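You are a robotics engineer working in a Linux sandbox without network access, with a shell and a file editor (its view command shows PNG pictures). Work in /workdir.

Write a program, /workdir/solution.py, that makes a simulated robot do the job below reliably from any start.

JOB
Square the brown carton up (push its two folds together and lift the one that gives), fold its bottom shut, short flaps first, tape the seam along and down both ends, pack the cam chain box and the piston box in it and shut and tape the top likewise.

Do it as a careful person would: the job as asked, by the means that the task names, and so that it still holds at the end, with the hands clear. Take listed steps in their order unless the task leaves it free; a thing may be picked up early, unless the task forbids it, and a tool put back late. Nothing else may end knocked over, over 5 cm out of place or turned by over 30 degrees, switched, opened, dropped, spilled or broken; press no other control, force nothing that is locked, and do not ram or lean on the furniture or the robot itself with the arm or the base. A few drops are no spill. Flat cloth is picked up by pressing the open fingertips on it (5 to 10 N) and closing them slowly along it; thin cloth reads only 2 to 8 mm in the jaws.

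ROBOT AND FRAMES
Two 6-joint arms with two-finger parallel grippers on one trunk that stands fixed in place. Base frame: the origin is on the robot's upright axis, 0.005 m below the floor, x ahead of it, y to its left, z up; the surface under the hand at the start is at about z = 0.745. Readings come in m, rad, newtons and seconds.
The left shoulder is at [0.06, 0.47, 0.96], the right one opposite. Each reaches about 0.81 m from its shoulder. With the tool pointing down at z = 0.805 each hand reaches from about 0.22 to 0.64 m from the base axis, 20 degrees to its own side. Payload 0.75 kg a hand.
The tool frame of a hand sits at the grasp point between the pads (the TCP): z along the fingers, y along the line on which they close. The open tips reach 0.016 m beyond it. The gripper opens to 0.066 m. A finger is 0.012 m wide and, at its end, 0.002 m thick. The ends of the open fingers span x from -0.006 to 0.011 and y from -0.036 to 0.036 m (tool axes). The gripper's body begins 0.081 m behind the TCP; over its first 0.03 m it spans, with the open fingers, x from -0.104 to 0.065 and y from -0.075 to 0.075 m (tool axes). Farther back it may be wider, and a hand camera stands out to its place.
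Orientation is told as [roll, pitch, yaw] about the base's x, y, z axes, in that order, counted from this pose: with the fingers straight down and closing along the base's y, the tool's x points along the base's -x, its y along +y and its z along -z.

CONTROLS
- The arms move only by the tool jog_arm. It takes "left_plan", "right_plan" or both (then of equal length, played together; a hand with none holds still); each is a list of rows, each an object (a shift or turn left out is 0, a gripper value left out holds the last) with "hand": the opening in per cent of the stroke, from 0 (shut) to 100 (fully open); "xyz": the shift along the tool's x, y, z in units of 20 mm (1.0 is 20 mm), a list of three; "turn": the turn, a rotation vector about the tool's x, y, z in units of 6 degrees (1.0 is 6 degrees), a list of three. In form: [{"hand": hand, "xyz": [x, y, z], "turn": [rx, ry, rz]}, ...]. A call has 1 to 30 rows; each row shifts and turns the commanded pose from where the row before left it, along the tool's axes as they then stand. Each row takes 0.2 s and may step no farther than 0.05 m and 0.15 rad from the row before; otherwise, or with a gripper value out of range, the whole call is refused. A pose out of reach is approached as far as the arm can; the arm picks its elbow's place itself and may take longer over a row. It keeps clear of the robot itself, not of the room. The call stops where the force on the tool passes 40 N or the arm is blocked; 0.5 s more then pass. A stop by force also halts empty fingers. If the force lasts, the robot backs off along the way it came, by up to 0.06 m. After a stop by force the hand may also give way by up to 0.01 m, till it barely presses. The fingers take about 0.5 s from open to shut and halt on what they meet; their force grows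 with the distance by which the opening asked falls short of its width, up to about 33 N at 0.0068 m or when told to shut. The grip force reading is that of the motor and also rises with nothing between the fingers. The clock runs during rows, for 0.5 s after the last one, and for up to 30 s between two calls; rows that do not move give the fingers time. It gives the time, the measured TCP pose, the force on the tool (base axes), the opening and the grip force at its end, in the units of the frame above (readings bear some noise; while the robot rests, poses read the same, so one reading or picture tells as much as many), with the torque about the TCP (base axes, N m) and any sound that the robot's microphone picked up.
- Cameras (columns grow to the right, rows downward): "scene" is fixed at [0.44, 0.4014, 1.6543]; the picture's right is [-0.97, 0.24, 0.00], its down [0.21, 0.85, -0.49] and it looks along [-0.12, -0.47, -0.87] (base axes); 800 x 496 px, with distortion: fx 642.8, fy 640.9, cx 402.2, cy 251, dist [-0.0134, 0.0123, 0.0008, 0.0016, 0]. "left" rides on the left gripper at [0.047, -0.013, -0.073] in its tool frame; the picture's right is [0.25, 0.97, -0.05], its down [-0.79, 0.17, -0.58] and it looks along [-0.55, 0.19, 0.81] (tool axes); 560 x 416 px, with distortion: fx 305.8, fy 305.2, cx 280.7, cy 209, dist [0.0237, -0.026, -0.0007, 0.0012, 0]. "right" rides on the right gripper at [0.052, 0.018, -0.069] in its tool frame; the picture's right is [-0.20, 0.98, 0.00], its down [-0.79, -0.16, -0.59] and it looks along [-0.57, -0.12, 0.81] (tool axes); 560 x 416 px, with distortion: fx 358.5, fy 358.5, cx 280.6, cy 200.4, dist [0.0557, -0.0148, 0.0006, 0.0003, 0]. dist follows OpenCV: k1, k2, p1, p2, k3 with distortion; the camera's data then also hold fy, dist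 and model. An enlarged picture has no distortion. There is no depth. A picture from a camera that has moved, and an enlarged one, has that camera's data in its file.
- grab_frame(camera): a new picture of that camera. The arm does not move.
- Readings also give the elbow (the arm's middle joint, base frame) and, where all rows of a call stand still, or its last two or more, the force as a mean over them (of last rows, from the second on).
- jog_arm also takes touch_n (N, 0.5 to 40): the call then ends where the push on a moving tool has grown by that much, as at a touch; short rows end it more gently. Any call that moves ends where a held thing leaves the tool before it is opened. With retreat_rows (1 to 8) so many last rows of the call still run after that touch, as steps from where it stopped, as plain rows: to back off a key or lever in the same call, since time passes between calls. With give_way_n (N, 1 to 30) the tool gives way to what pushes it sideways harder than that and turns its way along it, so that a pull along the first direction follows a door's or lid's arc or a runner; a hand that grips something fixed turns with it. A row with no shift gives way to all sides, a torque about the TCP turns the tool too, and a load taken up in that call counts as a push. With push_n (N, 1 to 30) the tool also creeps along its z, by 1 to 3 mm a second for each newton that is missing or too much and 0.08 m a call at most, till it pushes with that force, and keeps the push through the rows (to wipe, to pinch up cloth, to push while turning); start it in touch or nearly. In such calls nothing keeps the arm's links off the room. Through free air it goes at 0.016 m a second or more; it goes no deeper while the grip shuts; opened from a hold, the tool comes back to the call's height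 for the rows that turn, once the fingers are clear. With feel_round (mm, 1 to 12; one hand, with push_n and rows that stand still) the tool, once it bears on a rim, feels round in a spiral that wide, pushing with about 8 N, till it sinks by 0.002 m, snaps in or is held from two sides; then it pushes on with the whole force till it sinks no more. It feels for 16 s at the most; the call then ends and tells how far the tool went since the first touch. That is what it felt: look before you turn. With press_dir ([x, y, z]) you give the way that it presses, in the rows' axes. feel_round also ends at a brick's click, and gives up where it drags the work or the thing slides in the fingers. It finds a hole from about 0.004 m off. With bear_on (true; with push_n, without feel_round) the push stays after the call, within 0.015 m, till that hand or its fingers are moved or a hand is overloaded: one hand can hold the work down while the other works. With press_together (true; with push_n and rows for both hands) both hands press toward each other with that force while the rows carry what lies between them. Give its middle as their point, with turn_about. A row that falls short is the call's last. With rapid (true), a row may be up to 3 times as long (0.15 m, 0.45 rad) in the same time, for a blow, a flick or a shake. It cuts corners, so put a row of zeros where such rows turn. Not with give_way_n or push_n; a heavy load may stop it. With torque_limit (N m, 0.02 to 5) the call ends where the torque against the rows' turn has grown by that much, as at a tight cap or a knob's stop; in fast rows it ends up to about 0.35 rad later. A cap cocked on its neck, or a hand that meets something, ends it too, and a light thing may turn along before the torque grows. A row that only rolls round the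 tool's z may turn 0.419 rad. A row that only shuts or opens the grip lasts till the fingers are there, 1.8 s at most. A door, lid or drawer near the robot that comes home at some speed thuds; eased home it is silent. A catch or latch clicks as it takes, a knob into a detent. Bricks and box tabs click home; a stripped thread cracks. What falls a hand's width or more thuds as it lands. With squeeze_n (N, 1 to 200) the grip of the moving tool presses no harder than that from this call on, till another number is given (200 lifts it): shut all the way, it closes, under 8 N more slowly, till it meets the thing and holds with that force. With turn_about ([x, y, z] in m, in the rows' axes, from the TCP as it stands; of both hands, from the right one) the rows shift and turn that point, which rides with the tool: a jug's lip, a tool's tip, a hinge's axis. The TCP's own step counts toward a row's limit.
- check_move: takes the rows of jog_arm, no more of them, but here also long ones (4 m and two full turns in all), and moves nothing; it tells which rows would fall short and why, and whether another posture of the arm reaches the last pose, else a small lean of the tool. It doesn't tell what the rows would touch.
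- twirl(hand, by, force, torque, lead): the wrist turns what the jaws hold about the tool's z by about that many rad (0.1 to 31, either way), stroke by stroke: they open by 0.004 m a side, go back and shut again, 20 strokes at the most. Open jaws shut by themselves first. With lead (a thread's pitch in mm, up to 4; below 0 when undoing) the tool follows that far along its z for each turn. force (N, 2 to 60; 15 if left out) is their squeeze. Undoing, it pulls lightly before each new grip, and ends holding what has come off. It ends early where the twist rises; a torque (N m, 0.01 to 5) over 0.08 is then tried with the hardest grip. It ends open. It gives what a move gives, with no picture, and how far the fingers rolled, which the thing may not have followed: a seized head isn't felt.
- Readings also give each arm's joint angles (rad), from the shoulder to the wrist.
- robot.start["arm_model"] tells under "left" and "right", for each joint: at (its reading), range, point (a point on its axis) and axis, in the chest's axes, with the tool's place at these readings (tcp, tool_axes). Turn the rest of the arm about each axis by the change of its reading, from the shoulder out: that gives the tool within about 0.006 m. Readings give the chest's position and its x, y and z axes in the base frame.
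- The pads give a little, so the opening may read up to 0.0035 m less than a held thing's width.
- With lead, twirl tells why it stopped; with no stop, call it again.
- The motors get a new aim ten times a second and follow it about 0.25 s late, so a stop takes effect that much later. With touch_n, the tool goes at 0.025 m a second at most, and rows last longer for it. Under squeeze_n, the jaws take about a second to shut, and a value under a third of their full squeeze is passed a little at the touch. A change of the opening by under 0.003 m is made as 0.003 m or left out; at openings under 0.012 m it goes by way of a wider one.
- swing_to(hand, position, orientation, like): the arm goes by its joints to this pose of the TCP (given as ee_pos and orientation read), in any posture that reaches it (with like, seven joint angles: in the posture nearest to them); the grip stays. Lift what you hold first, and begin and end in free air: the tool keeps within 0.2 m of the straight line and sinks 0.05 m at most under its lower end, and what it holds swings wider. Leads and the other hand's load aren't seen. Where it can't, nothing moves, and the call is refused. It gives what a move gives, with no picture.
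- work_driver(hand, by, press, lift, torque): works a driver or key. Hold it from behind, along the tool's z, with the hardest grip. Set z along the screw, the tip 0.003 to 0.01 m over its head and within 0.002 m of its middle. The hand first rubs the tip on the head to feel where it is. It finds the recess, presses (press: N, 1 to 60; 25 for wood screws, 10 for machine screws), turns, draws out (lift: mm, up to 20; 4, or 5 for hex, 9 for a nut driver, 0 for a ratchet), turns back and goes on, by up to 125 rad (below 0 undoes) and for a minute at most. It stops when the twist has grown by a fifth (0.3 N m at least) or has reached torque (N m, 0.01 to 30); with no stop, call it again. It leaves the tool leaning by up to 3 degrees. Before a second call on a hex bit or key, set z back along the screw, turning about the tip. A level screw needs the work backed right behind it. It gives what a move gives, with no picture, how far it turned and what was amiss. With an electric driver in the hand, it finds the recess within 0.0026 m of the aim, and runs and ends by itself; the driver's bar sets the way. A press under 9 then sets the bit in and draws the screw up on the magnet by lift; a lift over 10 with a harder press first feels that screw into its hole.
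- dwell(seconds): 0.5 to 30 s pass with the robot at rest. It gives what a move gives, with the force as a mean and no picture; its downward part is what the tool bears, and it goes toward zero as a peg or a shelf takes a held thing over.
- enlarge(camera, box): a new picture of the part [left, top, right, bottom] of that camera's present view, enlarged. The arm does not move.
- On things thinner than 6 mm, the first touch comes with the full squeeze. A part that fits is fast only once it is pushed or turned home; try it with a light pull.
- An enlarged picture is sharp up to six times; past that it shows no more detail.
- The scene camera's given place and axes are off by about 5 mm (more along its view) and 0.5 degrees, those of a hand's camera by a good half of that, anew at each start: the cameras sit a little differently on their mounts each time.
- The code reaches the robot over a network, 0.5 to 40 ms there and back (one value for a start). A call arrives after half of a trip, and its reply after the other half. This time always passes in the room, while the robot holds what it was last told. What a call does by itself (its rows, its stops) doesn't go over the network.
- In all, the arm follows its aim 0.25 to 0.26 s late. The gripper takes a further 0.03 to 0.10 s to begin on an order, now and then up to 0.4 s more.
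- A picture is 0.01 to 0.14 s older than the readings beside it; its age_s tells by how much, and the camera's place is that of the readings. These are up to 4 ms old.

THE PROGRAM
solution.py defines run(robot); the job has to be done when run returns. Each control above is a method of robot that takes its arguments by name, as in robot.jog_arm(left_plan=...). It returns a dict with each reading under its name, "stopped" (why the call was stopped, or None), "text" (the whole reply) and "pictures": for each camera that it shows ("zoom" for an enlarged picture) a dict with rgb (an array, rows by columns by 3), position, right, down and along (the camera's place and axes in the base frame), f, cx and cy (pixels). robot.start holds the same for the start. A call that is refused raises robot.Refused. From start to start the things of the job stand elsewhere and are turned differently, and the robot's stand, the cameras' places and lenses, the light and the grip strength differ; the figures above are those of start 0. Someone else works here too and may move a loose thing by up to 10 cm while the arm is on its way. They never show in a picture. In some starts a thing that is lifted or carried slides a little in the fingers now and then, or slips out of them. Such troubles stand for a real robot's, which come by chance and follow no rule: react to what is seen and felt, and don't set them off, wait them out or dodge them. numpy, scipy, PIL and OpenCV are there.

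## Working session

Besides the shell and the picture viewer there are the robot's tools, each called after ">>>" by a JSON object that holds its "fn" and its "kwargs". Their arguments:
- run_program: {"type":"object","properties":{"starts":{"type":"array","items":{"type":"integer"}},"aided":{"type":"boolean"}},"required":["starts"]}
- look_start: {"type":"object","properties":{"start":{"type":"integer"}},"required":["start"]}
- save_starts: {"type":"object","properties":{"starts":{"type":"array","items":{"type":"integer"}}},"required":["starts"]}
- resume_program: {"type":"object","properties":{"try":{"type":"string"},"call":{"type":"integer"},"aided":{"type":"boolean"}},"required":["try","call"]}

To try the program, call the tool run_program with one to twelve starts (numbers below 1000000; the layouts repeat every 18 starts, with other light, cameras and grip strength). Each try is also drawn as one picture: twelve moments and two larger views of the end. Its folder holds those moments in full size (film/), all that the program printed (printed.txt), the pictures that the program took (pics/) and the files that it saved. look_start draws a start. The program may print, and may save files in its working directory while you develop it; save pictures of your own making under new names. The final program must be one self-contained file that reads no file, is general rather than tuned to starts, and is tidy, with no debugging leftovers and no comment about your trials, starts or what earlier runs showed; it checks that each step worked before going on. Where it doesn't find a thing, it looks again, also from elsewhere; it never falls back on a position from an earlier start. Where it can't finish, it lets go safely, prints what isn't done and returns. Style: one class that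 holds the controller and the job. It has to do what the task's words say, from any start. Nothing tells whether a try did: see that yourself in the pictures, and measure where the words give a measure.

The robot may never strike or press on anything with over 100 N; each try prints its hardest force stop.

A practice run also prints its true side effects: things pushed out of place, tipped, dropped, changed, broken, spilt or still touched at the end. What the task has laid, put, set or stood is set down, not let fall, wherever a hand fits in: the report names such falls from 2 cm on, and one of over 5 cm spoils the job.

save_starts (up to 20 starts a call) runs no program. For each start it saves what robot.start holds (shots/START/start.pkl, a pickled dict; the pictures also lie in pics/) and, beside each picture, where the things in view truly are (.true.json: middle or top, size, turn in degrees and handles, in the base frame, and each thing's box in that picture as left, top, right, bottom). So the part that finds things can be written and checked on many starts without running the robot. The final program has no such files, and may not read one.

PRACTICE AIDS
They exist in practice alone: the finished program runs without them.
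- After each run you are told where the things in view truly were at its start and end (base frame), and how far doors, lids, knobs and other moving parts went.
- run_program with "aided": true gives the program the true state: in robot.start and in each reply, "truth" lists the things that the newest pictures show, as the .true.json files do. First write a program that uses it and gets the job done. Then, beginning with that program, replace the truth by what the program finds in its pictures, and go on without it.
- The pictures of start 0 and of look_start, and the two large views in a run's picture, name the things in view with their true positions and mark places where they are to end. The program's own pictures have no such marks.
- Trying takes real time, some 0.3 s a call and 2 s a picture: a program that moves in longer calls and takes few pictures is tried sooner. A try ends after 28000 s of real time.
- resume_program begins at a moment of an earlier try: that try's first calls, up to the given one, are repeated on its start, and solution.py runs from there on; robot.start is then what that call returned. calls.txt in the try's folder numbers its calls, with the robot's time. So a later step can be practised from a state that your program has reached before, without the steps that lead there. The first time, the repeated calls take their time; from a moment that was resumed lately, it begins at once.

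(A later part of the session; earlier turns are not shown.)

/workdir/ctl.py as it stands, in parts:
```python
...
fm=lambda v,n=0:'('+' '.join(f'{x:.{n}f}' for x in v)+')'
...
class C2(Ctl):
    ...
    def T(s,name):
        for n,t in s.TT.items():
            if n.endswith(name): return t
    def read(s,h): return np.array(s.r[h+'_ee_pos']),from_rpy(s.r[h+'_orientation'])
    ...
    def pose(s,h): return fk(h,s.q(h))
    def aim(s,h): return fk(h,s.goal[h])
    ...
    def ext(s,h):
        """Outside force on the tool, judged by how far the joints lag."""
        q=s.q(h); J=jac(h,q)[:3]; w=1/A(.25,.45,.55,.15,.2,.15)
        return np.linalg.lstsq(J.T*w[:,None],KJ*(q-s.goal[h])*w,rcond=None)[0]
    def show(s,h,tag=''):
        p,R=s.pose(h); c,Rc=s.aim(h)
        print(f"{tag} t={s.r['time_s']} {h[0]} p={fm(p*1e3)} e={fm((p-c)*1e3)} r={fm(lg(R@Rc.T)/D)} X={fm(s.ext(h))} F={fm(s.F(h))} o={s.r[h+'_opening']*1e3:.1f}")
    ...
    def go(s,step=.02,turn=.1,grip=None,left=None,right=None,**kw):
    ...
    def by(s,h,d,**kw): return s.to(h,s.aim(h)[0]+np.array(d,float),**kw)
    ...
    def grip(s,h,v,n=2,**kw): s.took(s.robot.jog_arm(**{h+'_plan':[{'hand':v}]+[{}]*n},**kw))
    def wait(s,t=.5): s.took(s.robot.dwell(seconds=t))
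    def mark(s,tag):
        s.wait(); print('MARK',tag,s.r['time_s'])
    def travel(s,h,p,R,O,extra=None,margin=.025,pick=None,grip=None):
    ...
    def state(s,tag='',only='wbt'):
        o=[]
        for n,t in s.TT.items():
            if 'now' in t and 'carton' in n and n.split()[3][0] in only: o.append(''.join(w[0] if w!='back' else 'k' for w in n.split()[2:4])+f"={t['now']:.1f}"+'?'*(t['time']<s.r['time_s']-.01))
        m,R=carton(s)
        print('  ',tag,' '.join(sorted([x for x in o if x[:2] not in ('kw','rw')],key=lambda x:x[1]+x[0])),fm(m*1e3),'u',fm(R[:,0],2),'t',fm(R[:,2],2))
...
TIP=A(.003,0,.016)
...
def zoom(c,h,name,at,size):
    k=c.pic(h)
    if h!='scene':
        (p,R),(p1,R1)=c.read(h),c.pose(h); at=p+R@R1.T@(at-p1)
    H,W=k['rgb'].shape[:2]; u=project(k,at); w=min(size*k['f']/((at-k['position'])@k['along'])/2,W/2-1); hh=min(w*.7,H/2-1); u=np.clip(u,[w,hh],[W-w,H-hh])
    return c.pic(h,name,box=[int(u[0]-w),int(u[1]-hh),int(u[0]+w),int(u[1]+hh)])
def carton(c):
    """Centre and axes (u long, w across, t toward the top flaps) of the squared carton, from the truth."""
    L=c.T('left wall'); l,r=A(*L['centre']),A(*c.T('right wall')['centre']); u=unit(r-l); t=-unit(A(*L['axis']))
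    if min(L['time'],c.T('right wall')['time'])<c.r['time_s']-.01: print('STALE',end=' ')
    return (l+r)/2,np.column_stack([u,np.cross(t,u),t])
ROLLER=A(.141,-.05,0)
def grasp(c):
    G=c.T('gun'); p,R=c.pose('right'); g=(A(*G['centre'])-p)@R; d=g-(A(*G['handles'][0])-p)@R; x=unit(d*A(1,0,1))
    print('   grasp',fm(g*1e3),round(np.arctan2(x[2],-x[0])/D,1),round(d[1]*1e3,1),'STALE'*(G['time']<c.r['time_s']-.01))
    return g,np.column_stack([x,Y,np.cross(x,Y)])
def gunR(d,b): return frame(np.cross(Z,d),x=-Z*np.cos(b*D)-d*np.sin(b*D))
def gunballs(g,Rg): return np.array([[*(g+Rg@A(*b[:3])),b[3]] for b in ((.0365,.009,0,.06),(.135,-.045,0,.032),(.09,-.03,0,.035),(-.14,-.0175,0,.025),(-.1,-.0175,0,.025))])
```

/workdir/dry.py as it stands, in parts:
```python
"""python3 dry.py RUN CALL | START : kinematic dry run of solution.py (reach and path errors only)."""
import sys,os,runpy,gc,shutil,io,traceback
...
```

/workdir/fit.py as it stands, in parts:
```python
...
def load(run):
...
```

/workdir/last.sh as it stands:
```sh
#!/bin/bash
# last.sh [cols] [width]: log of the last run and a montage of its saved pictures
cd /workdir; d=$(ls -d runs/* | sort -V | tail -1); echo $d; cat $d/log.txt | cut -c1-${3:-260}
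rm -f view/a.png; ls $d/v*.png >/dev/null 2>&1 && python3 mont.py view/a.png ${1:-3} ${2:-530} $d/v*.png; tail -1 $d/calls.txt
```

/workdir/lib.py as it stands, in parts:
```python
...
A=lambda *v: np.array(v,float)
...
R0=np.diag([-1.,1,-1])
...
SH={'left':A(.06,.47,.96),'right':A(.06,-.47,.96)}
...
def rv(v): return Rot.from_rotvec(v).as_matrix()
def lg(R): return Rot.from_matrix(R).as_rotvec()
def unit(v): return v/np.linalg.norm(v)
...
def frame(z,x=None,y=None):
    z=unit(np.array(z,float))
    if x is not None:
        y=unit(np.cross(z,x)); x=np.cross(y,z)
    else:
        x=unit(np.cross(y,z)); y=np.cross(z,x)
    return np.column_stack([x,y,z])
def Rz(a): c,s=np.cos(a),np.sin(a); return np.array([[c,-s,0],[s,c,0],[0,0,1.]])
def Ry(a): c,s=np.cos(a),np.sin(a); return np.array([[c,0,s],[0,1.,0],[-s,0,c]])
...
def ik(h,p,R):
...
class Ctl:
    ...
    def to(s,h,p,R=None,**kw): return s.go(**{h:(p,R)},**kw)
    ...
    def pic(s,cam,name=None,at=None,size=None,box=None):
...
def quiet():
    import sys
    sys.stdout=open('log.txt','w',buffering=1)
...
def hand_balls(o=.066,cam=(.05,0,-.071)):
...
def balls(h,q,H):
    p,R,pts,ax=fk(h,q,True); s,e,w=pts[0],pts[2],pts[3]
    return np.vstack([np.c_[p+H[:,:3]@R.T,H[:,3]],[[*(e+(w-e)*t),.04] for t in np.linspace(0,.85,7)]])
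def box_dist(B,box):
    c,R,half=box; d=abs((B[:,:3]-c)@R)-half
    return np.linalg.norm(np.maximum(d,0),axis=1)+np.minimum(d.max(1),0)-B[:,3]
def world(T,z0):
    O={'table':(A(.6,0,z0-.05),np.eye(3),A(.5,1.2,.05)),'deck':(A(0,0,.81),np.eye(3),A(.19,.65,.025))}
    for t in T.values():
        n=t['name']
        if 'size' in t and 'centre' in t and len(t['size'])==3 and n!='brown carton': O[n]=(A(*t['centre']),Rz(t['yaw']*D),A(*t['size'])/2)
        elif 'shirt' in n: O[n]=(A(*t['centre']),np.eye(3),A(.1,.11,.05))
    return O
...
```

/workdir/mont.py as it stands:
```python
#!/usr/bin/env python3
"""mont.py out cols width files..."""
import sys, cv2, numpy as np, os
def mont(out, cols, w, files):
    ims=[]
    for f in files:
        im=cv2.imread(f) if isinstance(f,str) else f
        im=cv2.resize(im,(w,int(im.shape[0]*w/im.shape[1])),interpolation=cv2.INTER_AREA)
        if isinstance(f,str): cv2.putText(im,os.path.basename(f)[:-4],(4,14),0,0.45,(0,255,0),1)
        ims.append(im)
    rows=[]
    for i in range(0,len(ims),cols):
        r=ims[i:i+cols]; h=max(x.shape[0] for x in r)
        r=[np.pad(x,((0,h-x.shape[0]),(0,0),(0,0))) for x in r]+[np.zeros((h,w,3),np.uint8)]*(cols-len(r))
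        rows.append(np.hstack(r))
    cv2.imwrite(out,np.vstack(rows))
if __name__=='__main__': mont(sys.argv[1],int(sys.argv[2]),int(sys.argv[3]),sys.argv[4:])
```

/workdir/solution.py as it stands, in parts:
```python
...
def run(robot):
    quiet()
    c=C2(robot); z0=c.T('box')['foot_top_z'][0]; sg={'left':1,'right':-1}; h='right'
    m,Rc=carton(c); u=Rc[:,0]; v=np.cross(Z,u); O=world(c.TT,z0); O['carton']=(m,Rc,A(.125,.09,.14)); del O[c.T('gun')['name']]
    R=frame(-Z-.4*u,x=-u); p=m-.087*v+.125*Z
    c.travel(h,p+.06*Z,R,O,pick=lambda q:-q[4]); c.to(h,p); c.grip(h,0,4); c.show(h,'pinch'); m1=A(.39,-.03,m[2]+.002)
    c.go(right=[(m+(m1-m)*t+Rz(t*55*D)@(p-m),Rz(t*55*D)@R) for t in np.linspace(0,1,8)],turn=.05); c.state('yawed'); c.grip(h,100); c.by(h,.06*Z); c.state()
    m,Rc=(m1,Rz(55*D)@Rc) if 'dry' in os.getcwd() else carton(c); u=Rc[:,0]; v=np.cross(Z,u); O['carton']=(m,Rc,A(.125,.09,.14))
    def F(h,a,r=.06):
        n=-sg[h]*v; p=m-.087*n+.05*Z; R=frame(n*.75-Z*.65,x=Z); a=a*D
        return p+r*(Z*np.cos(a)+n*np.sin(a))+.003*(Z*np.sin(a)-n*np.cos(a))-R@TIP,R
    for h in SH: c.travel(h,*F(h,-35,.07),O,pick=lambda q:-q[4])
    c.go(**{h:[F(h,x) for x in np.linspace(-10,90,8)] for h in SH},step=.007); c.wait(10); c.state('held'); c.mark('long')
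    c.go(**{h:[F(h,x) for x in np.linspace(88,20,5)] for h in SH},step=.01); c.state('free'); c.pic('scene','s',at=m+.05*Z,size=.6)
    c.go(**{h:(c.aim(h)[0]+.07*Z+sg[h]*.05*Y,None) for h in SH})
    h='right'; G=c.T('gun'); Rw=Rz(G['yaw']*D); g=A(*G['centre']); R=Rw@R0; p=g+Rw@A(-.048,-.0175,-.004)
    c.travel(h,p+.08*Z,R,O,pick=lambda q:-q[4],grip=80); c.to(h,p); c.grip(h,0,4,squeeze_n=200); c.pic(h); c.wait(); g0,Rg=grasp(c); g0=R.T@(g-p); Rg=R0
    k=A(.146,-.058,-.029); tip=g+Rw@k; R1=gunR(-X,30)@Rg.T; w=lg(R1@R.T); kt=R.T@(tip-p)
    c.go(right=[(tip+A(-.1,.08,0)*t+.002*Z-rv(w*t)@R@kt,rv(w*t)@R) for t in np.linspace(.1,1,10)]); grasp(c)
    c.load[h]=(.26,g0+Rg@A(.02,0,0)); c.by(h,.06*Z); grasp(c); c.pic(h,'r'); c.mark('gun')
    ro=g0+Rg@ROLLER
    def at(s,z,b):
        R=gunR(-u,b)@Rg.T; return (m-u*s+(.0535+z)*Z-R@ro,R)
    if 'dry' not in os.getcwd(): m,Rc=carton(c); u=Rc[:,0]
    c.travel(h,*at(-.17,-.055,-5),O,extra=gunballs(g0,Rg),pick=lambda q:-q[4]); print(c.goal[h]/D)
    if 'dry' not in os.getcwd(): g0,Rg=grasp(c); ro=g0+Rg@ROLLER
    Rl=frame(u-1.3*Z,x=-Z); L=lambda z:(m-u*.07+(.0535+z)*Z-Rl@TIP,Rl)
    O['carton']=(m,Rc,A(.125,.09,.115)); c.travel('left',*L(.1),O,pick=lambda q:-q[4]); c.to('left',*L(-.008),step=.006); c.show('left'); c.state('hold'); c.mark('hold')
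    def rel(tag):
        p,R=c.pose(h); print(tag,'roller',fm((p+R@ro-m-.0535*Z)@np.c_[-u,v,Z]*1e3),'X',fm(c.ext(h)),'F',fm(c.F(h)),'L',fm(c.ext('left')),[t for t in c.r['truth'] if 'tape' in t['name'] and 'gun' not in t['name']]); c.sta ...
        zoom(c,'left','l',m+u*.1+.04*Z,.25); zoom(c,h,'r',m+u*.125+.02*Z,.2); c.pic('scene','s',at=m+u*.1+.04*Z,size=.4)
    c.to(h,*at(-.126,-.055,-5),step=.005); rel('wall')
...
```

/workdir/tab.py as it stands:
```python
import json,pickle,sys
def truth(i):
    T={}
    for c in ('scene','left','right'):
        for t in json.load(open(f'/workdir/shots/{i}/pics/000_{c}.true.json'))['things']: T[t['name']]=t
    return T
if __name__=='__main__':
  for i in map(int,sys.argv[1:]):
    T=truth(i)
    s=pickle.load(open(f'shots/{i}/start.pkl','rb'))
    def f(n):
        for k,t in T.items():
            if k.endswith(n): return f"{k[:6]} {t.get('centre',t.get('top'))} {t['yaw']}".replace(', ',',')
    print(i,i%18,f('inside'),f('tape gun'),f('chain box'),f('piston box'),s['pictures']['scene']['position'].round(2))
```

```bash
cd /workdir && ./last.sh 5 320
```

```text
runs/035_start14
state from /workdir/runs/034_start14/tr2.pkl
pinch t=267.7 r p=(292 -2 1006) e=(-2 2 -3) r=(0 0 0) X=(0 3 -1) F=(-2 -4 3) o=2.4
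   yawed fb=-0.8 kb=-0.1 lb=77.2 rb=79.3 ft=0.8? kt=0.7 lt=0.0? rt=0.0 lw=87.7 (391 -34 886) u (0.86 -0.51 0.00) t (-0.01 -0.02 -1.00)
    fb=-0.8 kb=-0.1 lb=77.1 rb=79.3 ft=0.8? kt=0.7 lt=0.0? rt=0.0 lw=87.7 (390 -36 884) u (0.86 -0.51 0.00) t (-0.00 -0.00 -1.00)
STOP stopped in row 20 (right hand): the force on the tool passed its limit at 40 N; the commanded pose is now the measured one
   held fb=9.8 kb=10.0 lb=77.3 rb=79.2 ft=0.8? kt=5.8 lt=0.0? rt=0.0 lw=89.7 (414 -3 884) u (0.86 -0.50 0.00) t (-0.00 -0.00 -1.00)
MARK long 304.6
   free fb=1.4 kb=1.4 lb=77.2 rb=79.2 ft=0.8? kt=4.4 lt=0.0? rt=0.0 lw=89.7 (422 10 884) u (0.86 -0.51 0.00) t (-0.00 -0.00 -1.00)
   grasp (-49 17 -1) 0.9 16.4 
   grasp (-51 15 1) 1.8 16.7 
   grasp (-52 15 1) 1.6 16.2 
MARK gun 327.3
[ 24.0389  32.9235  78.9013 117.8971  40.5611  60.1292]
   grasp (-56 15 -1) 1.1 15.8 
 t=349.3 l p=(419 117 990) e=(64 67 46) r=(0 -3 7) X=(10 41 19) F=(2 -2 6) o=65.8
   hold fb=1.4 kb=1.4 lb=77.2 rb=79.2 ft=-0.1 kt=4.4? lt=0.0? rt=0.0 lw=89.7 (422 10 884) u (0.86 -0.51 0.00) t (-0.00 -0.00 -1.00)
MARK hold 350.3
wall roller (-128 2 -43) X (-2 -3 2) F (22 9 -8) L (10 41 19) []
    fb=1.4 kb=1.4 lb=77.2 rb=79.1 ft=-0.1 kt=4.4? lt=0.0? rt=0.0 lw=89.7 (413 15 884) u (0.86 -0.51 0.00) t (-0.00 -0.00 -1.00)
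   grasp (-56 14 -1) 1.0 15.7 
wall top roller (-125 1 11) X (-2 -2 2) F (2 0 -14) L (10 41 19) []
STALE     fb=1.4 kb=1.4 lb=77.2 rb=79.1 ft=-0.1 kt=4.4 lt=0.0? rt=0.0 lw=89.7? (412 16 884) u (0.86 -0.51 0.00) t (-0.00 -0.00 -1.00)
   grasp (-55 15 -1) 1.1 16.0 
top roller (-50 1 17) X (-5 -7 2) F (15 13 -7) L (10 41 19) []
    fb=1.4 kb=1.4 lb=77.2 rb=80.5 ft=-0.1 kt=4.4 lt=0.0 rt=0.0 lw=89.6 (411 16 884) u (0.86 -0.51 0.00) t (-0.00 -0.00 -1.00)
   grasp (-55 14 -1) 1.1 15.9 
MARK top 362.9
lifted roller (-19 1 52) X (-3 -4 2) F (3 2 -12) L (10 41 19) []
STALE     fb=1.4 kb=1.4 lb=77.2 rb=79.4 ft=-0.1 kt=4.4 lt=0.0? rt=0.0 lw=89.6? (411 16 884) u (0.86 -0.51 0.00) t (-0.00 -0.00 -1.00)
   grasp (-55 14 -1) 0.8 16.0 
MARK e 366.6
187 366.6 s dwell
```

View /workdir/view/a.png

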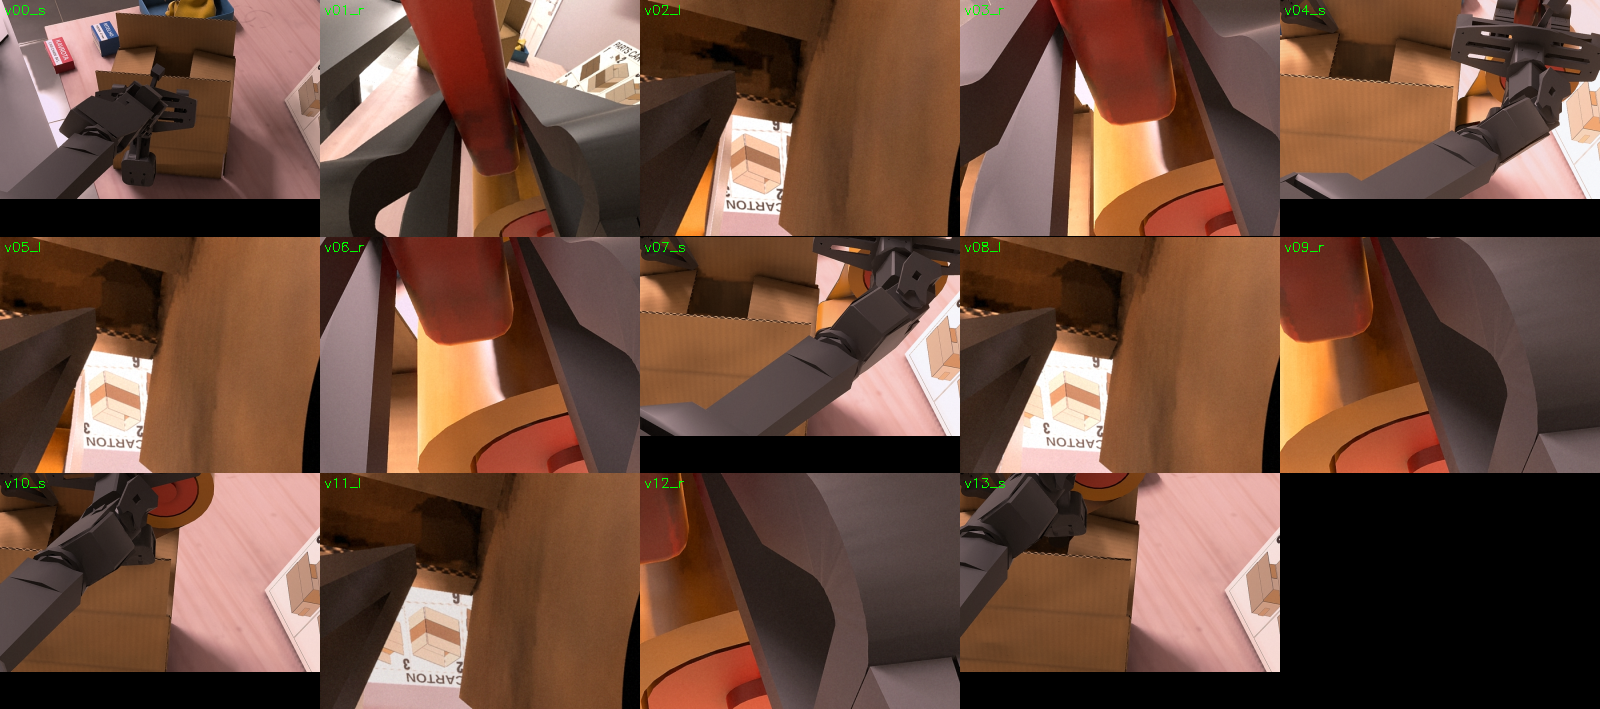

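```bash
cd /workdir
grep -n "154.5" runs/034_start14/calls.txt; python3 - <<'E'
s=open('solution.py').read()
s=s.replace("    R=frame(-Z-.4*u,x=-u);","""    def F(h,a,r=.05):
        n=sg[h]*u; p=m-.1215*n+.047*Z; t=np.interp(a,[0,150],[35,78])*D; R=frame(n*np.cos(t)-Z*np.sin(t),x=Z); a=a*D
        return p+r*(Z*np.cos(a)+n*np.sin(a))+.002*(Z*np.sin(a)-n*np.cos(a))-R@TIP,R
    c.go(**{h:F(h,-25,.06) for h in SH})
    for a0,a,t in ((0,148,20),(65,148,30)):
        assert c.go(**{h:[F(h,x) for x in np.linspace(a0,a,12)] for h in SH},step=.007)
        c.wait(t); c.state(f'held {a} {t} {fm(c.ext("left"),1)} {fm(c.ext("right"),1)}','wb')
        c.go(**{h:[F(h,x) for x in np.linspace(a,65,6)] for h in SH},step=.01); c.state('free','wb')
    c.go(**{h:(c.aim(h)[0]+.06*Z+sg[h]*.08*Y,None) for h in SH})
    R=frame(-Z-.4*u,x=-u);""")
s=s.replace("    c.go(**{h:[F(h,x) for x in np.linspace(-10,90,8)] for h in SH},step=.007); c.wait(10)","    assert c.go(**{h:[F(h,x) for x in np.linspace(-10,90,8)] for h in SH},step=.007); c.wait(30); c.wait(30)")
s=s.replace(" zoom(c,h,'r',m+u*.125+.02*Z,.2);","").replace(" c.pic(h,'r');","")
open('solution.py','w').write(s)
E
python3 dry.py 034 106
```

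```text
107:107 154.5 s dwell
dry ok
```

>>> {"fn": "resume_program", "kwargs": {"try": "034_start14", "call": 107, "aided": true}}

```text
start 14: the program ran to its end; ended at 382 s after 58 calls; force stops 0; side effects: parts carton back bottom is still touched; carton gun is still touched; picture: runs/036_start14/film.png
truly, at the start (base frame, m): brown carton middle [0.39, -0.14, 0.749], turned -87.0 degrees; cam chain box middle [0.37, 0.198, 0.761], turned -102.0 degrees; brown carton inside top [0.346, -0.142, 0.836], turned -87.0 degrees; piston box middle [0.479, 0.224, 0.773], turned -32.0 degrees; brown carton left wall middle [0.389, -0.105, 0.756], turned to 2.0 degrees (shut 90.0, open 0.0); brown carton left bottom flap middle [0.299, -0.109, 0.756], turned to 0.0 degrees (shut 90.0, open 0.0); brown carton front bottom flap middle [0.297, -0.145, 0.749], turned to 0.0 degrees (shut 90.0, open 0.0); brown carton left top flap middle [0.479, -0.101, 0.756], turned to 0.0 degrees (shut 90.0, open 0.0); brown carton front top flap middle [0.484, -0.136, 0.749], turned to 0.0 degrees (shut 90.0, open 0.0); brown carton back wall middle [0.398, -0.31, 0.759], turned to 178.0 degrees (shut 90.0, open 0.0); brown carton back bottom flap middle [0.305, -0.314, 0.759], turned to 0.0 degrees (shut 90.0, open 0.0); brown carton back top flap middle [0.492, -0.306, 0.759], turned to 0.0 degrees (shut 90.0, open 0.0); brown carton right wall middle [0.4, -0.345, 0.752], turned to 2.0 degrees (shut 90.0, open 0.0); brown carton right bottom flap middle [0.31, -0.349, 0.752], turned to -0.0 degrees (shut 90.0, open 0.0); brown carton right top flap middle [0.49, -0.341, 0.752], turned to -0.0 degrees (shut 90.0, open 0.0); red tape gun middle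 [0.438, -0.503, 0.776], turned -14.0 degrees
truly, at the end (base frame, m): brown carton middle [0.339, -0.109, 0.884], turned -31.0 degrees; cam chain box middle [0.267, 0.4, 0.761], turned -90.0 degrees; brown carton inside top [0.384, -0.034, 0.928], turned -31.0 degrees; piston box middle [0.396, 0.398, 0.773], turned -90.0 degrees; brown carton left bottom flap middle [0.318, 0.005, 0.931], turned to 90.0 degrees (shut 90.0, open 0.0); red tape gun middle [0.423, -0.06, 1.121], turned -42.0 degrees; brown carton left wall middle [0.282, 0.028, 0.884], turned to 88.6 degrees (shut 90.0, open 0.0); brown carton front bottom flap middle [0.362, -0.072, 0.934], turned to 90.1 degrees (shut 90.0, open 0.0); brown carton back bottom flap middle [0.41, 0.001, 0.934], turned to 90.3 degrees (shut 90.0, open 0.0); brown carton back wall middle [0.433, 0.038, 0.884], turned to 91.4 degrees (shut 90.0, open 0.0); brown carton right bottom flap middle [0.454, -0.076, 0.931], turned to 90.0 degrees (shut 90.0, open 0.0); brown carton left top flap middle [0.282, 0.028, 0.794], turned to 0.0 degrees (shut 90.0, open 0.0); brown carton front top flap middle [0.34, -0.108, 0.79], turned to 1.3 degrees (shut 90.0, open 0.0); brown carton right wall middle [0.49, -0.099, 0.884], turned to 88.6 degrees (shut 90.0, open 0.0); brown carton right top flap middle [0.49, -0.099, 0.794], turned to 0.0 degrees (shut 90.0, open 0.0)
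truly, parts that move: brown carton left wall turns from 90 (shut) to 0 (open) degrees: 2 at the start, 2 to 135 on the way, 88.6 at the end; brown carton left bottom flap turns from 90 (shut) to 0 (open) degrees: 0 at the start, 0 to 145.8 on the way, 90 at the end; brown carton front bottom flap turns from 90 (shut) to 0 (open) degrees: 0 at the start, -1.2 to 90.3 on the way, 90.1 at the end; brown carton left top flap turns from 90 (shut) to 0 (open) degrees: 0 at the start, 0 to 0 on the way, 0 at the end; brown carton front top flap turns from 90 (shut) to 0 (open) degrees: 0 at the start, 0 to 2.2 on the way, 1.3 at the end; brown carton back wall turns from 90 (shut) to 0 (open) degrees: 178 at the start, 45 to 178 on the way, 91.4 at the end; brown carton back bottom flap turns from 90 (shut) to 0 (open) degrees: 0 at the start, 0 to 90.3 on the way, 90.3 at the end; brown carton back top flap turns from 90 (shut) to 0 (open) degrees: 0 at the start, -2.3 to 2.8 on the way, -0.7 at the end
```

```bash
cd /workdir && ./last.sh 5 320
```

```text
runs/036_start14
state from /workdir/runs/034_start14/tr2.pkl
   held 148 20 (-0.1 -1.1 1.9) (-0.4 2.2 1.1) fb=0.2 kb=0.0 lb=145.4 rb=147.1 lw=88.1 (380 3 884) u (0.09 -1.00 0.00) t (-0.00 -0.00 -1.00)
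   free fb=0.2 kb=0.0 lb=88.7 rb=89.7 lw=88.0 (380 3 884) u (0.09 -1.00 0.00) t (-0.00 -0.00 -1.00)
   held 148 30 (-0.7 -0.6 1.8) (-0.6 1.5 1.5) fb=0.2 kb=0.0 lb=145.8 rb=147.4 lw=88.1 (380 3 884) u (0.09 -1.00 0.00) t (-0.00 -0.00 -1.00)
   free fb=0.2 kb=0.0 lb=88.9 rb=89.9 lw=88.1 (380 3 884) u (0.09 -1.00 0.00) t (-0.00 -0.00 -1.00)
pinch t=232.9 r p=(292 -4 1005) e=(-2 0 -4) r=(-0 0 0) X=(0 2 -2) F=(-4 -6 0) o=2.4
   yawed fb=-1.2 kb=0.0 lb=88.8 rb=89.8 ft=-0.6? kt=0.2 lt=0.0? rt=0.0 lw=87.7 (391 -34 887) u (0.85 -0.53 0.00) t (-0.02 -0.03 -1.00)
    fb=-1.2 kb=0.0 lb=88.7 rb=89.7 ft=-0.6? kt=0.1 lt=0.0? rt=0.0 lw=87.7 (390 -36 884) u (0.85 -0.52 0.00) t (-0.00 -0.00 -1.00)
   held fb=90.3 kb=82.6 lb=90.0 rb=90.0 ft=-0.6? kt=-2.3 lt=0.0? rt=0.0 lw=88.1 (387 -40 884) u (0.85 -0.52 0.00) t (-0.00 -0.00 -1.00)
MARK long 322.0
   free fb=53.4 kb=48.6 lb=88.9 rb=89.9 ft=-0.6? kt=-0.7 lt=0.0? rt=0.0 lw=88.8 (387 -38 884) u (0.85 -0.52 0.00) t (-0.00 -0.00 -1.00)
   grasp (-52 18 -6) -0.1 18.5 
   grasp (-53 17 -7) -2.7 18.6 
   grasp (-54 16 -6) -2.4 17.0 
MARK gun 344.0
[ 20.1362  23.4818  95.0947 121.242   46.4024  53.6623]
   grasp (-58 14 -11) -5.2 15.9 
 t=365.0 l p=(325 2 959) e=(4 -1 15) r=(-2 -1 -0) X=(1 1 5) F=(2 -6 15) o=65.0
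   hold fb=84.5 kb=86.2 lb=89.5 rb=89.9 ft=1.4 kt=-0.7? lt=0.0 rt=0.0 lw=88.8 (388 -37 884) u (0.85 -0.52 0.00) t (-0.00 -0.00 -1.00)
MARK hold 366.0
wall roller (-134 -2 -59) X (0 -1 -1) F (21 6 -9) L (1 1 5) []
    fb=84.8 kb=86.5 lb=89.5 rb=89.9 ft=1.4 kt=-0.7? lt=0.0 rt=0.0 lw=88.8 (388 -37 884) u (0.85 -0.52 0.00) t (-0.00 -0.00 -1.00)
   grasp (-57 15 -11) -5.5 17.5 
wall top roller (-133 -1 -6) X (1 0 -1) F (5 -2 -15) L (1 1 5) []
    fb=84.9 kb=86.6 lb=89.5 rb=89.9 ft=1.4 kt=-0.7? lt=0.0 rt=0.0 lw=88.8 (388 -37 884) u (0.85 -0.52 0.00) t (-0.00 -0.00 -1.00)
   grasp (-57 16 -11) -5.1 18.1 
NOTE heard: rip, rip
top roller (-50 3 11) X (-0 0 2) F (14 10 -2) L (1 -0 3) []
    fb=90.1 kb=90.3 lb=90.0 rb=90.0 ft=1.3 kt=-0.7? lt=0.0 rt=0.0 lw=88.6 (386 -36 884) u (0.85 -0.52 0.00) t (-0.00 -0.00 -1.00)
   grasp (-58 13 -13) -7.3 15.3 
MARK top 378.4
lifted roller (-18 1 37) X (2 4 1) F (4 -1 -14) L (1 -0 3) []
    fb=90.1 kb=90.3 lb=90.0 rb=90.0 ft=1.3 kt=-0.7? lt=0.0 rt=0.0 lw=88.6 (386 -36 884) u (0.85 -0.52 0.00) t (-0.00 -0.00 -1.00)
   grasp (-58 13 -12) -6.5 15.2 
MARK e 382.0
165 382.0 s dwell
```

View /workdir/view/a.png

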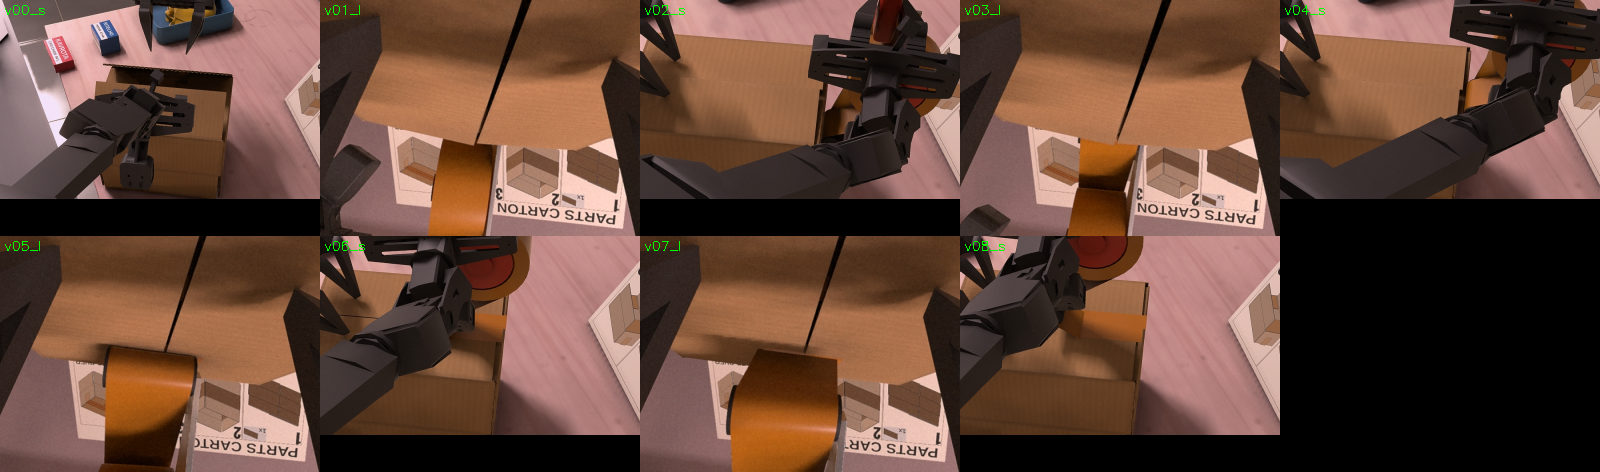

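```bash
cd /workdir
grep -n "366.0\|344.0\|322.0" runs/036_start14/calls.txt; cat > solution.py <<'E'
import sys; sys.path.insert(0,'/workdir')
from ctl import *
def run(robot):
    quiet()
    c=C2(robot); z0=c.T('box')['foot_top_z'][0]; h='right'
    m,Rc=carton(c); u=Rc[:,0]; v=np.cross(Z,u); O=world(c.TT,z0); O['carton']=(m-.04*Z,Rc,A(.125,.09,.095)); del O[c.T('gun')['name']]
    g0,Rg=grasp(c); ro=g0+Rg@ROLLER
    def at(s,z,b):
        R=gunR(-u,b)@Rg.T; return (m-u*s+(.0535+z)*Z-R@ro,R)
    def rel(tag,pic=False):
        p,R=c.pose(h); print(tag,'roller',fm((p+R@ro-m-.0535*Z)@np.c_[-u,v,Z]*1e3),'X',fm(c.ext(h)@np.c_[-u,v,Z]),'F',fm(c.F(h)),'T',c.r['right_ft_torque'],end=' '); grasp(c); c.state('','b')
        if pic: zoom(c,'left','l',p+R@ro,.2); c.pic('scene','s',at=p+R@ro,size=.35)
    c.by('left',-.012*Z,step=.005); c.show('left')
    c.to(h,*at(-.116,-.055,-5),step=.005); rel('wall')
    c.to(h,*at(-.116,-.01,-5),step=.005); rel('wall top')
    c.go(right=[at(-.112,.0,0),at(-.02,0,25)],step=.005); rel('top')
    c.by('left',.05*Z); rel('left off')
    Rl=frame(-v*.8+u*.6-1.2*Z,x=-Z); L=lambda z:(m+u*.02+.058*v+(.0535+z)*Z-Rl@TIP,Rl)
    c.go(left=[(c.aim('left')[0]+.1*v,None),L(.04)],grip={'left':0}); c.to('left',*L(-.018),step=.006); c.show('left')
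    c.to(h,*at(.115,0,50),step=.005); rel('edge'); c.mark('edge')
    c.to(h,*at(.122,-.012,52),step=.004); rel('round')
    c.to(h,*at(.118,-.065,52),step=.004); rel('down',True); c.mark('down')
    for b in (40,32,24):
        c.to(h,*at(.118,-.065,b),turn=.03); rel(b,b==24)
    c.to(h,*at(.15,-.07,24),step=.004); rel('out',True)
    c.to(h,*at(.19,-.04,30),step=.005); rel('away',True); c.mark('e')
E
python3 dry.py 036 $(grep " 366.0" runs/036_start14/calls.txt | cut -d' ' -f1)
```

```text
128:128 322.0 s dwell
141:141 344.0 s dwell
147:147 366.0 s dwell
 t=374.0 l p=(435 10 934) e=(0 0 0) r=(0 0 0) X=(-0 0 0) F=(2 -6 15) o=65.0
  File "/workdir/solution.py", line 20, in run
  File "/workdir/lib.py", line 113, in to
  File "/workdir/ctl.py", line 94, in go
  File "/workdir/ctl.py", line 84, in solve
ctl.Stop: wrist flips right [ 0.3389 -0.0001  1.1278] [ 1.0064  0.0787  1.9828  3.0411  0.5721 -0.3987] [ 1.0199  0.08    1.9844 -0.0769 -0.5735  2.712 ]
```

```bash
cd /workdir && python3 - <<'E'
s=open('solution.py').read()
s=s.replace("    m,Rc=carton(c); u=Rc[:,0];","    m1,Rc=carton(c); c.go(**{h:(c.aim(h)[0]+.065*Rc[:,0],None) for h in SH},step=.006)\n    m,Rc=(m1+.065*Rc[:,0],Rc) if 'dry' in os.getcwd() else carton(c); u=Rc[:,0];")
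open('solution.py','w').write(s)
E
python3 dry.py 036 147
```

```text
 t=375.0 l p=(490 -24 934) e=(0 0 0) r=(0 0 -0) X=(-0 0 0) F=(2 -6 15) o=65.0
  File "/workdir/solution.py", line 21, in run
  File "/workdir/lib.py", line 113, in to
  File "/workdir/ctl.py", line 94, in go
  File "/workdir/ctl.py", line 84, in solve
ctl.Stop: wrist flips right [0.3312 0.0053 1.1533] [ 1.0264  0.0383  1.9276  3.0362  0.4557 -0.6469] [ 1.0403  0.0388  1.9278 -0.0751 -0.4549  2.4575]
```

```bash
cd /workdir && cat > /tmp/k2.py <<'E'
import sys; sys.path.insert(0,'/workdir')
from ctl import *
H=hand_balls(.022); deck=(A(0,0,.81),np.eye(3),A(.19,.65,.025))
def ev(xc,yc,phi,opt,b1=5,b2=52,z0=.735,gam=0):
    u=Rz(-phi*D)@X; out=[]
    for top in (z0+.015+.19,z0+.107):
        for s,z,b in ((-.16,-.055,b1),(-.137,.0,b1),(-.12,.013,b1+5),(0,.013,25),(.12,.013,40),(.137,-.03,b2-5),(.137,-.06,b2),(.17,-.06,25)):
            G=gunR(-u,b); p=A(xc,yc,top+z)-u*s+G@(A(-.05,-.0175,0)-ROLLER); R=G@Ry(-gam*D)@(R0 if opt==1 else np.diag([1.,-1,-1]))
            S=[q for q in ik('right',p,R) if (q[4]>0)==(opt==1)]
            if not S: return None
            q=S[0]; out.append([np.linalg.norm(p-.2*R[:,2]-SH['right']),*(q[3:]/D),box_dist(balls('right',q,H),deck).min()])
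    o=np.array(out); return f'reach {o[:,0].min():.3f} {o[:,0].max():.3f} q4 {o[:,1].min():.0f} {o[:,1].max():.0f} q5 {o[:,2].min():.0f} {o[:,2].max():.0f} q6 {o[:,3].min():.0f} {o[:,3].max():.0f} deck {o[:,4].min():.3f}'
for a in ((.39,-.06,0),(.38,-.08,0),(.40,-.1,0),(.41,-.12,5),(.37,-.05,-5),(.43,-.14,10)): print(1,a,ev(*a,1))
for a in ((.39,-.06,0),(.39,-.03,15),(.39,-.03,30),(.42,0,30),(.39,-.06,45),(.39,-.1,60)): print(2,a,ev(*a,2))
from tab import truth
for i in range(18):
    for k,t in truth(i).items():
        if 'gun' in k: p=A(*t['handles'][0])-SH['right']; print(i,round(np.hypot(*p[:2]),2),round(t['yaw']-np.arctan2(p[1],p[0])/D),end=' | ')
E
python3 /tmp/k2.py
```

```text
1 (0.39, -0.06, 0) reach 0.222 0.560 q4 93 163 q5 39 79 q6 -49 79 deck 0.002
1 (0.38, -0.08, 0) reach 0.200 0.544 q4 94 164 q5 39 83 q6 -50 75 deck 0.001
1 (0.4, -0.1, 0) reach 0.188 0.556 q4 92 157 q5 44 85 q6 -50 78 deck 0.005
1 (0.41, -0.12, 5) reach 0.189 0.539 q4 94 164 q5 39 84 q6 -50 75 deck 0.006
1 (0.37, -0.05, -5) reach 0.210 0.568 q4 92 158 q5 43 81 q6 -49 80 deck 0.001
1 (0.43, -0.14, 10) reach 0.196 0.532 q4 94 168 q5 37 83 q6 -51 73 deck 0.013
2 (0.39, -0.06, 0) reach 0.222 0.560 q4 -87 -17 q5 -79 -39 q6 -49 79 deck 0.020
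2 (0.39, -0.03, 15) reach 0.311 0.505 q4 -78 15 q5 -66 -28 q6 -62 67 deck 0.020
2 (0.39, -0.03, 30) reach 0.356 0.444 q4 -61 46 q5 -59 -23 q6 -83 50 deck 0.020
2 (0.42, 0, 30) reach 0.396 0.482 q4 -64 44 q5 -54 -21 q6 -83 55 deck 0.020
2 (0.39, -0.06, 45) reach 0.341 0.462 q4 -35 67 q5 -60 -25 q6 -100 27 deck 0.020
2 (0.39, -0.1, 60) reach 0.272 0.506 q4 -7 78 q5 -65 -25 q6 -111 0 deck 0.020
0 0.27 45 | 2 0.33 24 | 3 0.31 31 | 5 0.34 0 | 7 0.28 40 | 10 0.22 -28 | 12 0.35 3 | 14 0.28 -9 | 16 0.31 -21 | 17 0.28 33 | 
```

```bash
cd /workdir
cat > job.py <<'E'
"""Aided steps (dev)."""
from ctl import *
sg={'left':1,'right':-1}; DRY='dry' in os.getcwd(); UP=lambda q:-q[4]; DOWN=lambda q:q[4]
RG=np.diag([1.,-1,-1])
class Job(C2):
    def box(c):
        """centre, u (toward right/far end), v (left/far side), up-flap name"""
        if DRY and 'box' in c.mem: return c.mem['box']
        m,R=carton(c); u=R[:,0]*np.sign(R[:,0]@A(1,-1,0)); u=unit(u*A(1,1,0))
        return m,u,np.cross(Z,u)
    def O(c,top=.14,gun=False):
        z0=c.mem.setdefault('z0',c.T('chain box')['foot_top_z'][0]); m,u,v=c.box(); O=world(c.TT,z0)
        O['carton']=(A(m[0],m[1],(m[2]+top+z0)/2),np.c_[u,v,Z],A(.125,.09,(m[2]+top-z0)/2))
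        if not gun: del O[c.T('gun')['name']]
        return O
    def take_gun(c):
        h='right'; G=c.T('gun'); Rw=Rz(G['yaw']*D); g=A(*G['centre']); p=g+Rw@A(-.052,-.0175,-.002)
        R=rv(unit((p-SH[h])*A(1,1,0))*(8*D+c.off[h][3]))@Rw@RG
        c.travel(h,p+.08*Z,R,c.O(gun=True),pick=DOWN,grip=80); c.to(h,p); c.grip(h,0,4,squeeze_n=200); c.pic(h); c.wait(); grasp(c); print(c.goal[h]/D)
        k=A(.146,-.058,-.029); tip=g+Rw@k; gam=lg(Rw.T@R@RG)[1]; Rg=(Ry(gam)@RG).T; g0=Rg@Rw.T@(g-p); kt=g0+Rg@k
        R1=gunR(-X,30)@Rg.T; w=lg(R1@R.T); tip=(p+R@kt)*A(1,1,0)+tip*Z
        way=[(tip+A(-.1,.08,0)*t+.002*Z-rv(w*t)@R@kt,rv(w*t)@R) for t in np.linspace(.1,1,10)]
        c.go(right=way); grasp(c); c.mem['way']=[(p,R)]+way
        c.load[h]=(.26,g0+Rg@A(.02,0,0)); c.by(h,.06*Z); c.mem['grasp']=g0,Rg; c.regrasp(); c.mark('gun')
    def regrasp(c):
        if not DRY: c.mem['grasp']=grasp(c)
    def put_gun(c):
        h='right'; way=c.mem['way']; c.travel(h,way[-1][0]+.06*Z,way[-1][1],c.O(.06),extra=gunballs(*c.mem['grasp']),pick=DOWN)
        c.to(h,*way[-1]); c.load[h]=None; c.go(right=way[::-1]); c.grip(h,80); c.by(h,.08*Z); print(c.T('gun'))
    def at(c,s,z,b):
        m,u,v=c.mem['lane']; g0,Rg=c.mem['grasp']; R=gunR(-u,b)@Rg.T
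        return m-u*s+(.0535+z)*Z-R@(g0+Rg@ROLLER),R
    def rel(c,tag,pic=False):
        h='right'; m,u,v=c.box(); p,R=c.pose(h); M=np.c_[-u,v,Z]; print(tag,'X',fm(c.ext(h)@M),'F',fm(c.F(h)@M),'T',round(A(*c.r['right_ft_torque'])@v,2),'L',fm(c.ext('left')@M),end=' ')
        g0,Rg=grasp(c); ro=p+R@(g0+Rg@ROLLER); c.state('roller '+fm((ro-m-.0535*Z)@M*1e3),c.mem.get('side','b'))
        if pic: zoom(c,'left','l',ro,.2); c.pic('scene','s',at=ro,size=.35)
    def L(c,s,l,z,R):
        m,u,v=c.mem['lane']; return m-u*s+l*v+(.0535+z)*Z-R@TIP,R
    def hold(c):
        m,u,v=c.mem['lane']=c.box(); O=c.O(.115)
        c.travel('right',*c.at(-.17,-.055,0),O,extra=gunballs(*c.mem['grasp']),pick=DOWN); c.regrasp()
        R=frame(u-1.3*Z,x=-Z); c.travel('left',*c.L(.07,0,.1,R),O,pick=UP,grip=100); c.to('left',*c.L(.07,0,-.02,R),step=.006); c.show('left'); c.state('hold'); c.mark('hold')
    def long_pose(c,h,a,r=.06):
        m,u,v=c.mem['lane']; n=-sg[h]*v; p=m-.087*n+.05*Z; R=frame(n*.75-Z*.65,x=Z); a=a*D
        return p+r*(Z*np.cos(a)+n*np.sin(a))+.003*(Z*np.sin(a)-n*np.cos(a))-R@TIP,R
E
python3 - <<'E'
s=open('/workdir/ctl.py').read()
s=s.replace("round(np.arctan2(x[2],-x[0])/D,1)","round(np.arctan2(x[2],abs(x[0]))/D,1)").replace("return g,np.column_stack([x,Y,np.cross(x,Y)])","y=-Y*np.sign(x[0]); return g,np.column_stack([x,y,np.cross(x,y)])")
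open('/workdir/ctl.py','w').write(s)
E
cat > solution.py <<'E'
import sys; sys.path.insert(0,'/workdir')
from job import *
def run(robot):
    quiet()
    c=Job(robot); h='right'; m,u,v=c.mem['lane']=c.box(); at,rel=c.at,c.rel
    c.go(**{h:[c.long_pose(h,x) for x in np.linspace(88,20,5)] for h in SH},step=.01)
    c.go(**{h:(c.aim(h)[0]+.07*Z+sg[h]*.05*Y,None) for h in SH})
    c.take_gun(); c.hold(); m,u,v=c.mem['lane']=c.box()
    c.to(h,*at(-.116,-.055,0),step=.005); rel('wall')
    c.to(h,*at(-.116,-.01,0),step=.005); rel('wall top')
    c.go(right=[at(-.112,.0,5),at(-.02,0,20)],step=.005); rel('top',True)
    c.by('left',.04*Z-.04*u); rel('left off')
    R=frame(-v*.8+u*.6-1.2*Z,x=-Z)
    c.go(left=[(c.aim('left')[0]+.12*v,None),c.L(-.02,.14,.04,R)],grip={'left':0})
    c.to(h,*at(.06,0,35),step=.005); rel('alone')
    c.to('left',*c.L(-.05,.05,.03,R)); c.to('left',*c.L(-.05,.05,-.018,R),step=.006); c.show('left'); c.mem['lane']=c.box()
    c.to(h,*at(.115,0,50),step=.005); rel('edge'); c.mark('edge')
    c.to(h,*at(.122,-.012,52),step=.004); rel('round')
    c.to(h,*at(.118,-.065,52),step=.004); rel('down',True); c.mark('down')
    for b in (40,32,24):
        c.to(h,*at(.118,-.065,b),turn=.03); rel(b,b==24)
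    c.to(h,*at(.15,-.07,24),step=.004); rel('out',True)
    c.to(h,*at(.19,-.04,30),step=.005); rel('away',True); c.mark('e')
E
python3 dry.py 036 128
```

```text
[  -9.6548   19.9437  126.0766 -171.1897  -34.5636   -2.94  ]
  File "/workdir/solution.py", line 8, in run
  File "/workdir/job.py", line 23, in take_gun
  File "/workdir/ctl.py", line 94, in go
  File "/workdir/ctl.py", line 82, in solve
ctl.Stop: unreachable right [ 0.3978 -0.5109  0.9319]
```

```bash
cd /workdir && sed -i 's/gunR(-X,30)@Rg.T/gunR(A(-.6,.8,0),35)@Rg.T/; s/tip+A(-.1,.08,0)\*t+.002/tip+.002/' job.py && python3 dry.py 036 128
```

```text
dry ok
```

>>> {"fn": "resume_program", "kwargs": {"try": "036_start14", "call": 128, "aided": true}}

```text
start 14: the program crashed; ended at 419 s after 50 calls; force stops 0; side effects: parts carton back bottom is still touched; carton gun is still touched; picture: runs/037_start14/film.png
truly, at the start (base frame, m): brown carton middle [0.39, -0.14, 0.749], turned -87.0 degrees; cam chain box middle [0.37, 0.198, 0.761], turned -102.0 degrees; brown carton inside top [0.346, -0.142, 0.836], turned -87.0 degrees; piston box middle [0.479, 0.224, 0.773], turned -32.0 degrees; brown carton left wall middle [0.389, -0.105, 0.756], turned to 2.0 degrees (shut 90.0, open 0.0); brown carton left bottom flap middle [0.299, -0.109, 0.756], turned to 0.0 degrees (shut 90.0, open 0.0); brown carton front bottom flap middle [0.297, -0.145, 0.749], turned to 0.0 degrees (shut 90.0, open 0.0); brown carton left top flap middle [0.479, -0.101, 0.756], turned to 0.0 degrees (shut 90.0, open 0.0); brown carton front top flap middle [0.484, -0.136, 0.749], turned to 0.0 degrees (shut 90.0, open 0.0); brown carton back wall middle [0.398, -0.31, 0.759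], turned to 178.0 degrees (shut 90.0, open 0.0); brown carton back bottom flap middle [0.305, -0.314, 0.759], turned to 0.0 degrees (shut 90.0, open 0.0); brown carton back top flap middle [0.492, -0.306, 0.759], turned to 0.0 degrees (shut 90.0, open 0.0); brown carton right wall middle [0.4, -0.345, 0.752], turned to 2.0 degrees (shut 90.0, open 0.0); brown carton right bottom flap middle [0.31, -0.349, 0.752], turned to -0.0 degrees (shut 90.0, open 0.0); brown carton right top flap middle [0.49, -0.341, 0.752], turned to -0.0 degrees (shut 90.0, open 0.0); red tape gun middle [0.438, -0.503, 0.776], turned -14.0 degrees
truly, at the end (base frame, m): brown carton middle [0.328, -0.112, 0.884], turned -30.0 degrees; cam chain box middle [0.267, 0.4, 0.761], turned -90.0 degrees; brown carton inside top [0.372, -0.037, 0.928], turned -30.0 degrees; brown carton right bottom flap middle [0.443, -0.077, 0.93], turned to 90.0 degrees (shut 90.0, open 0.0); brown carton back bottom flap middle [0.399, -0.002, 0.934], turned to 90.3 degrees (shut 90.0, open 0.0); red tape gun middle [0.248, 0.038, 1.072], turned -32.0 degrees; brown carton back wall middle [0.421, 0.036, 0.884], turned to 91.7 degrees (shut 90.0, open 0.0); brown carton right wall middle [0.48, -0.1, 0.884], turned to 88.3 degrees (shut 90.0, open 0.0); brown carton front bottom flap middle [0.35, -0.074, 0.934], turned to 90.3 degrees (shut 90.0, open 0.0); brown carton left bottom flap middle [0.306, 0.001, 0.93], turned to 90.0 degrees (shut 90.0, open 0.0); brown carton right top flap middle [0.479, -0.1, 0.794], turned to 0.0 degrees (shut 90.0, open 0.0); brown carton left wall middle [0.27, 0.024, 0.884], turned to 88.3 degrees (shut 90.0, open 0.0); brown carton front top flap middle [0.33, -0.109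, 0.79], turned to 3.3 degrees (shut 90.0, open 0.0); brown carton left top flap middle [0.27, 0.024, 0.794], turned to 0.0 degrees (shut 90.0, open 0.0); carton leaflet middle [0.775, -0.204, 0.88], turned -101.0 degrees
truly, parts that move: brown carton left wall turns from 90 (shut) to 0 (open) degrees: 2 at the start, 2 to 88.8 on the way, 88.3 at the end; brown carton left bottom flap turns from 90 (shut) to 0 (open) degrees: 0 at the start, 0 to 145.8 on the way, 90 at the end; brown carton front bottom flap turns from 90 (shut) to 0 (open) degrees: 0 at the start, -1.2 to 90.3 on the way, 90.3 at the end; brown carton left top flap turns from 90 (shut) to 0 (open) degrees: 0 at the start, 0 to 0 on the way, 0 at the end; brown carton front top flap turns from 90 (shut) to 0 (open) degrees: 0 at the start, -0.6 to 5.3 on the way, 3.3 at the end; brown carton back wall turns from 90 (shut) to 0 (open) degrees: 178 at the start, 91.2 to 178 on the way, 91.7 at the end; brown carton back bottom flap turns from 90 (shut) to 0 (open) degrees: 0 at the start, 0 to 90.3 on the way, 90.3 at the end; brown carton back top flap turns from 90 (shut) to 0 (open) degrees: 0 at the start, -2.3 to 1.1 on the way, -1.2 at the end
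Traceback (most recent call last):
  File "solution.py", line 22, in run
    c.to(h,*at(.15,-.07,24),step=.004); rel('out',True)
                                        ~~~^^^^^^^^^^^^
  File "/workdir/job.py", line 36, in rel
    if pic: zoom(c,'left','l',ro,.2); c.pic('scene','s',at=ro,size=.35)
            ~~~~^^^^^^^^^^^^^^^^^^^^
  File "/workdir/ctl.py", line 148, in zoom
    return c.pic(h,name,box=[int(u[0]-w),int(u[1]-hh),int(u[0]+w),int(u[1]+hh)])
           ~~~~~^^^^^^^^^^^^^^^^^^^^^^^^^^^^^^^^^^^^^^^^^^^^^^^^^^^^^^^^^^^^^^^^
  File "/workdir/lib.py", line 132, in pic
    r=s.robot.enlarge(camera=cam,box=box) if box else s.robot.grab_frame(camera=cam)
      ~~~~~~~~~~~~~~~^^^^^^^^^^^^^^^^^^^^
Refused: -10200 is not a number from 0 to 560
```

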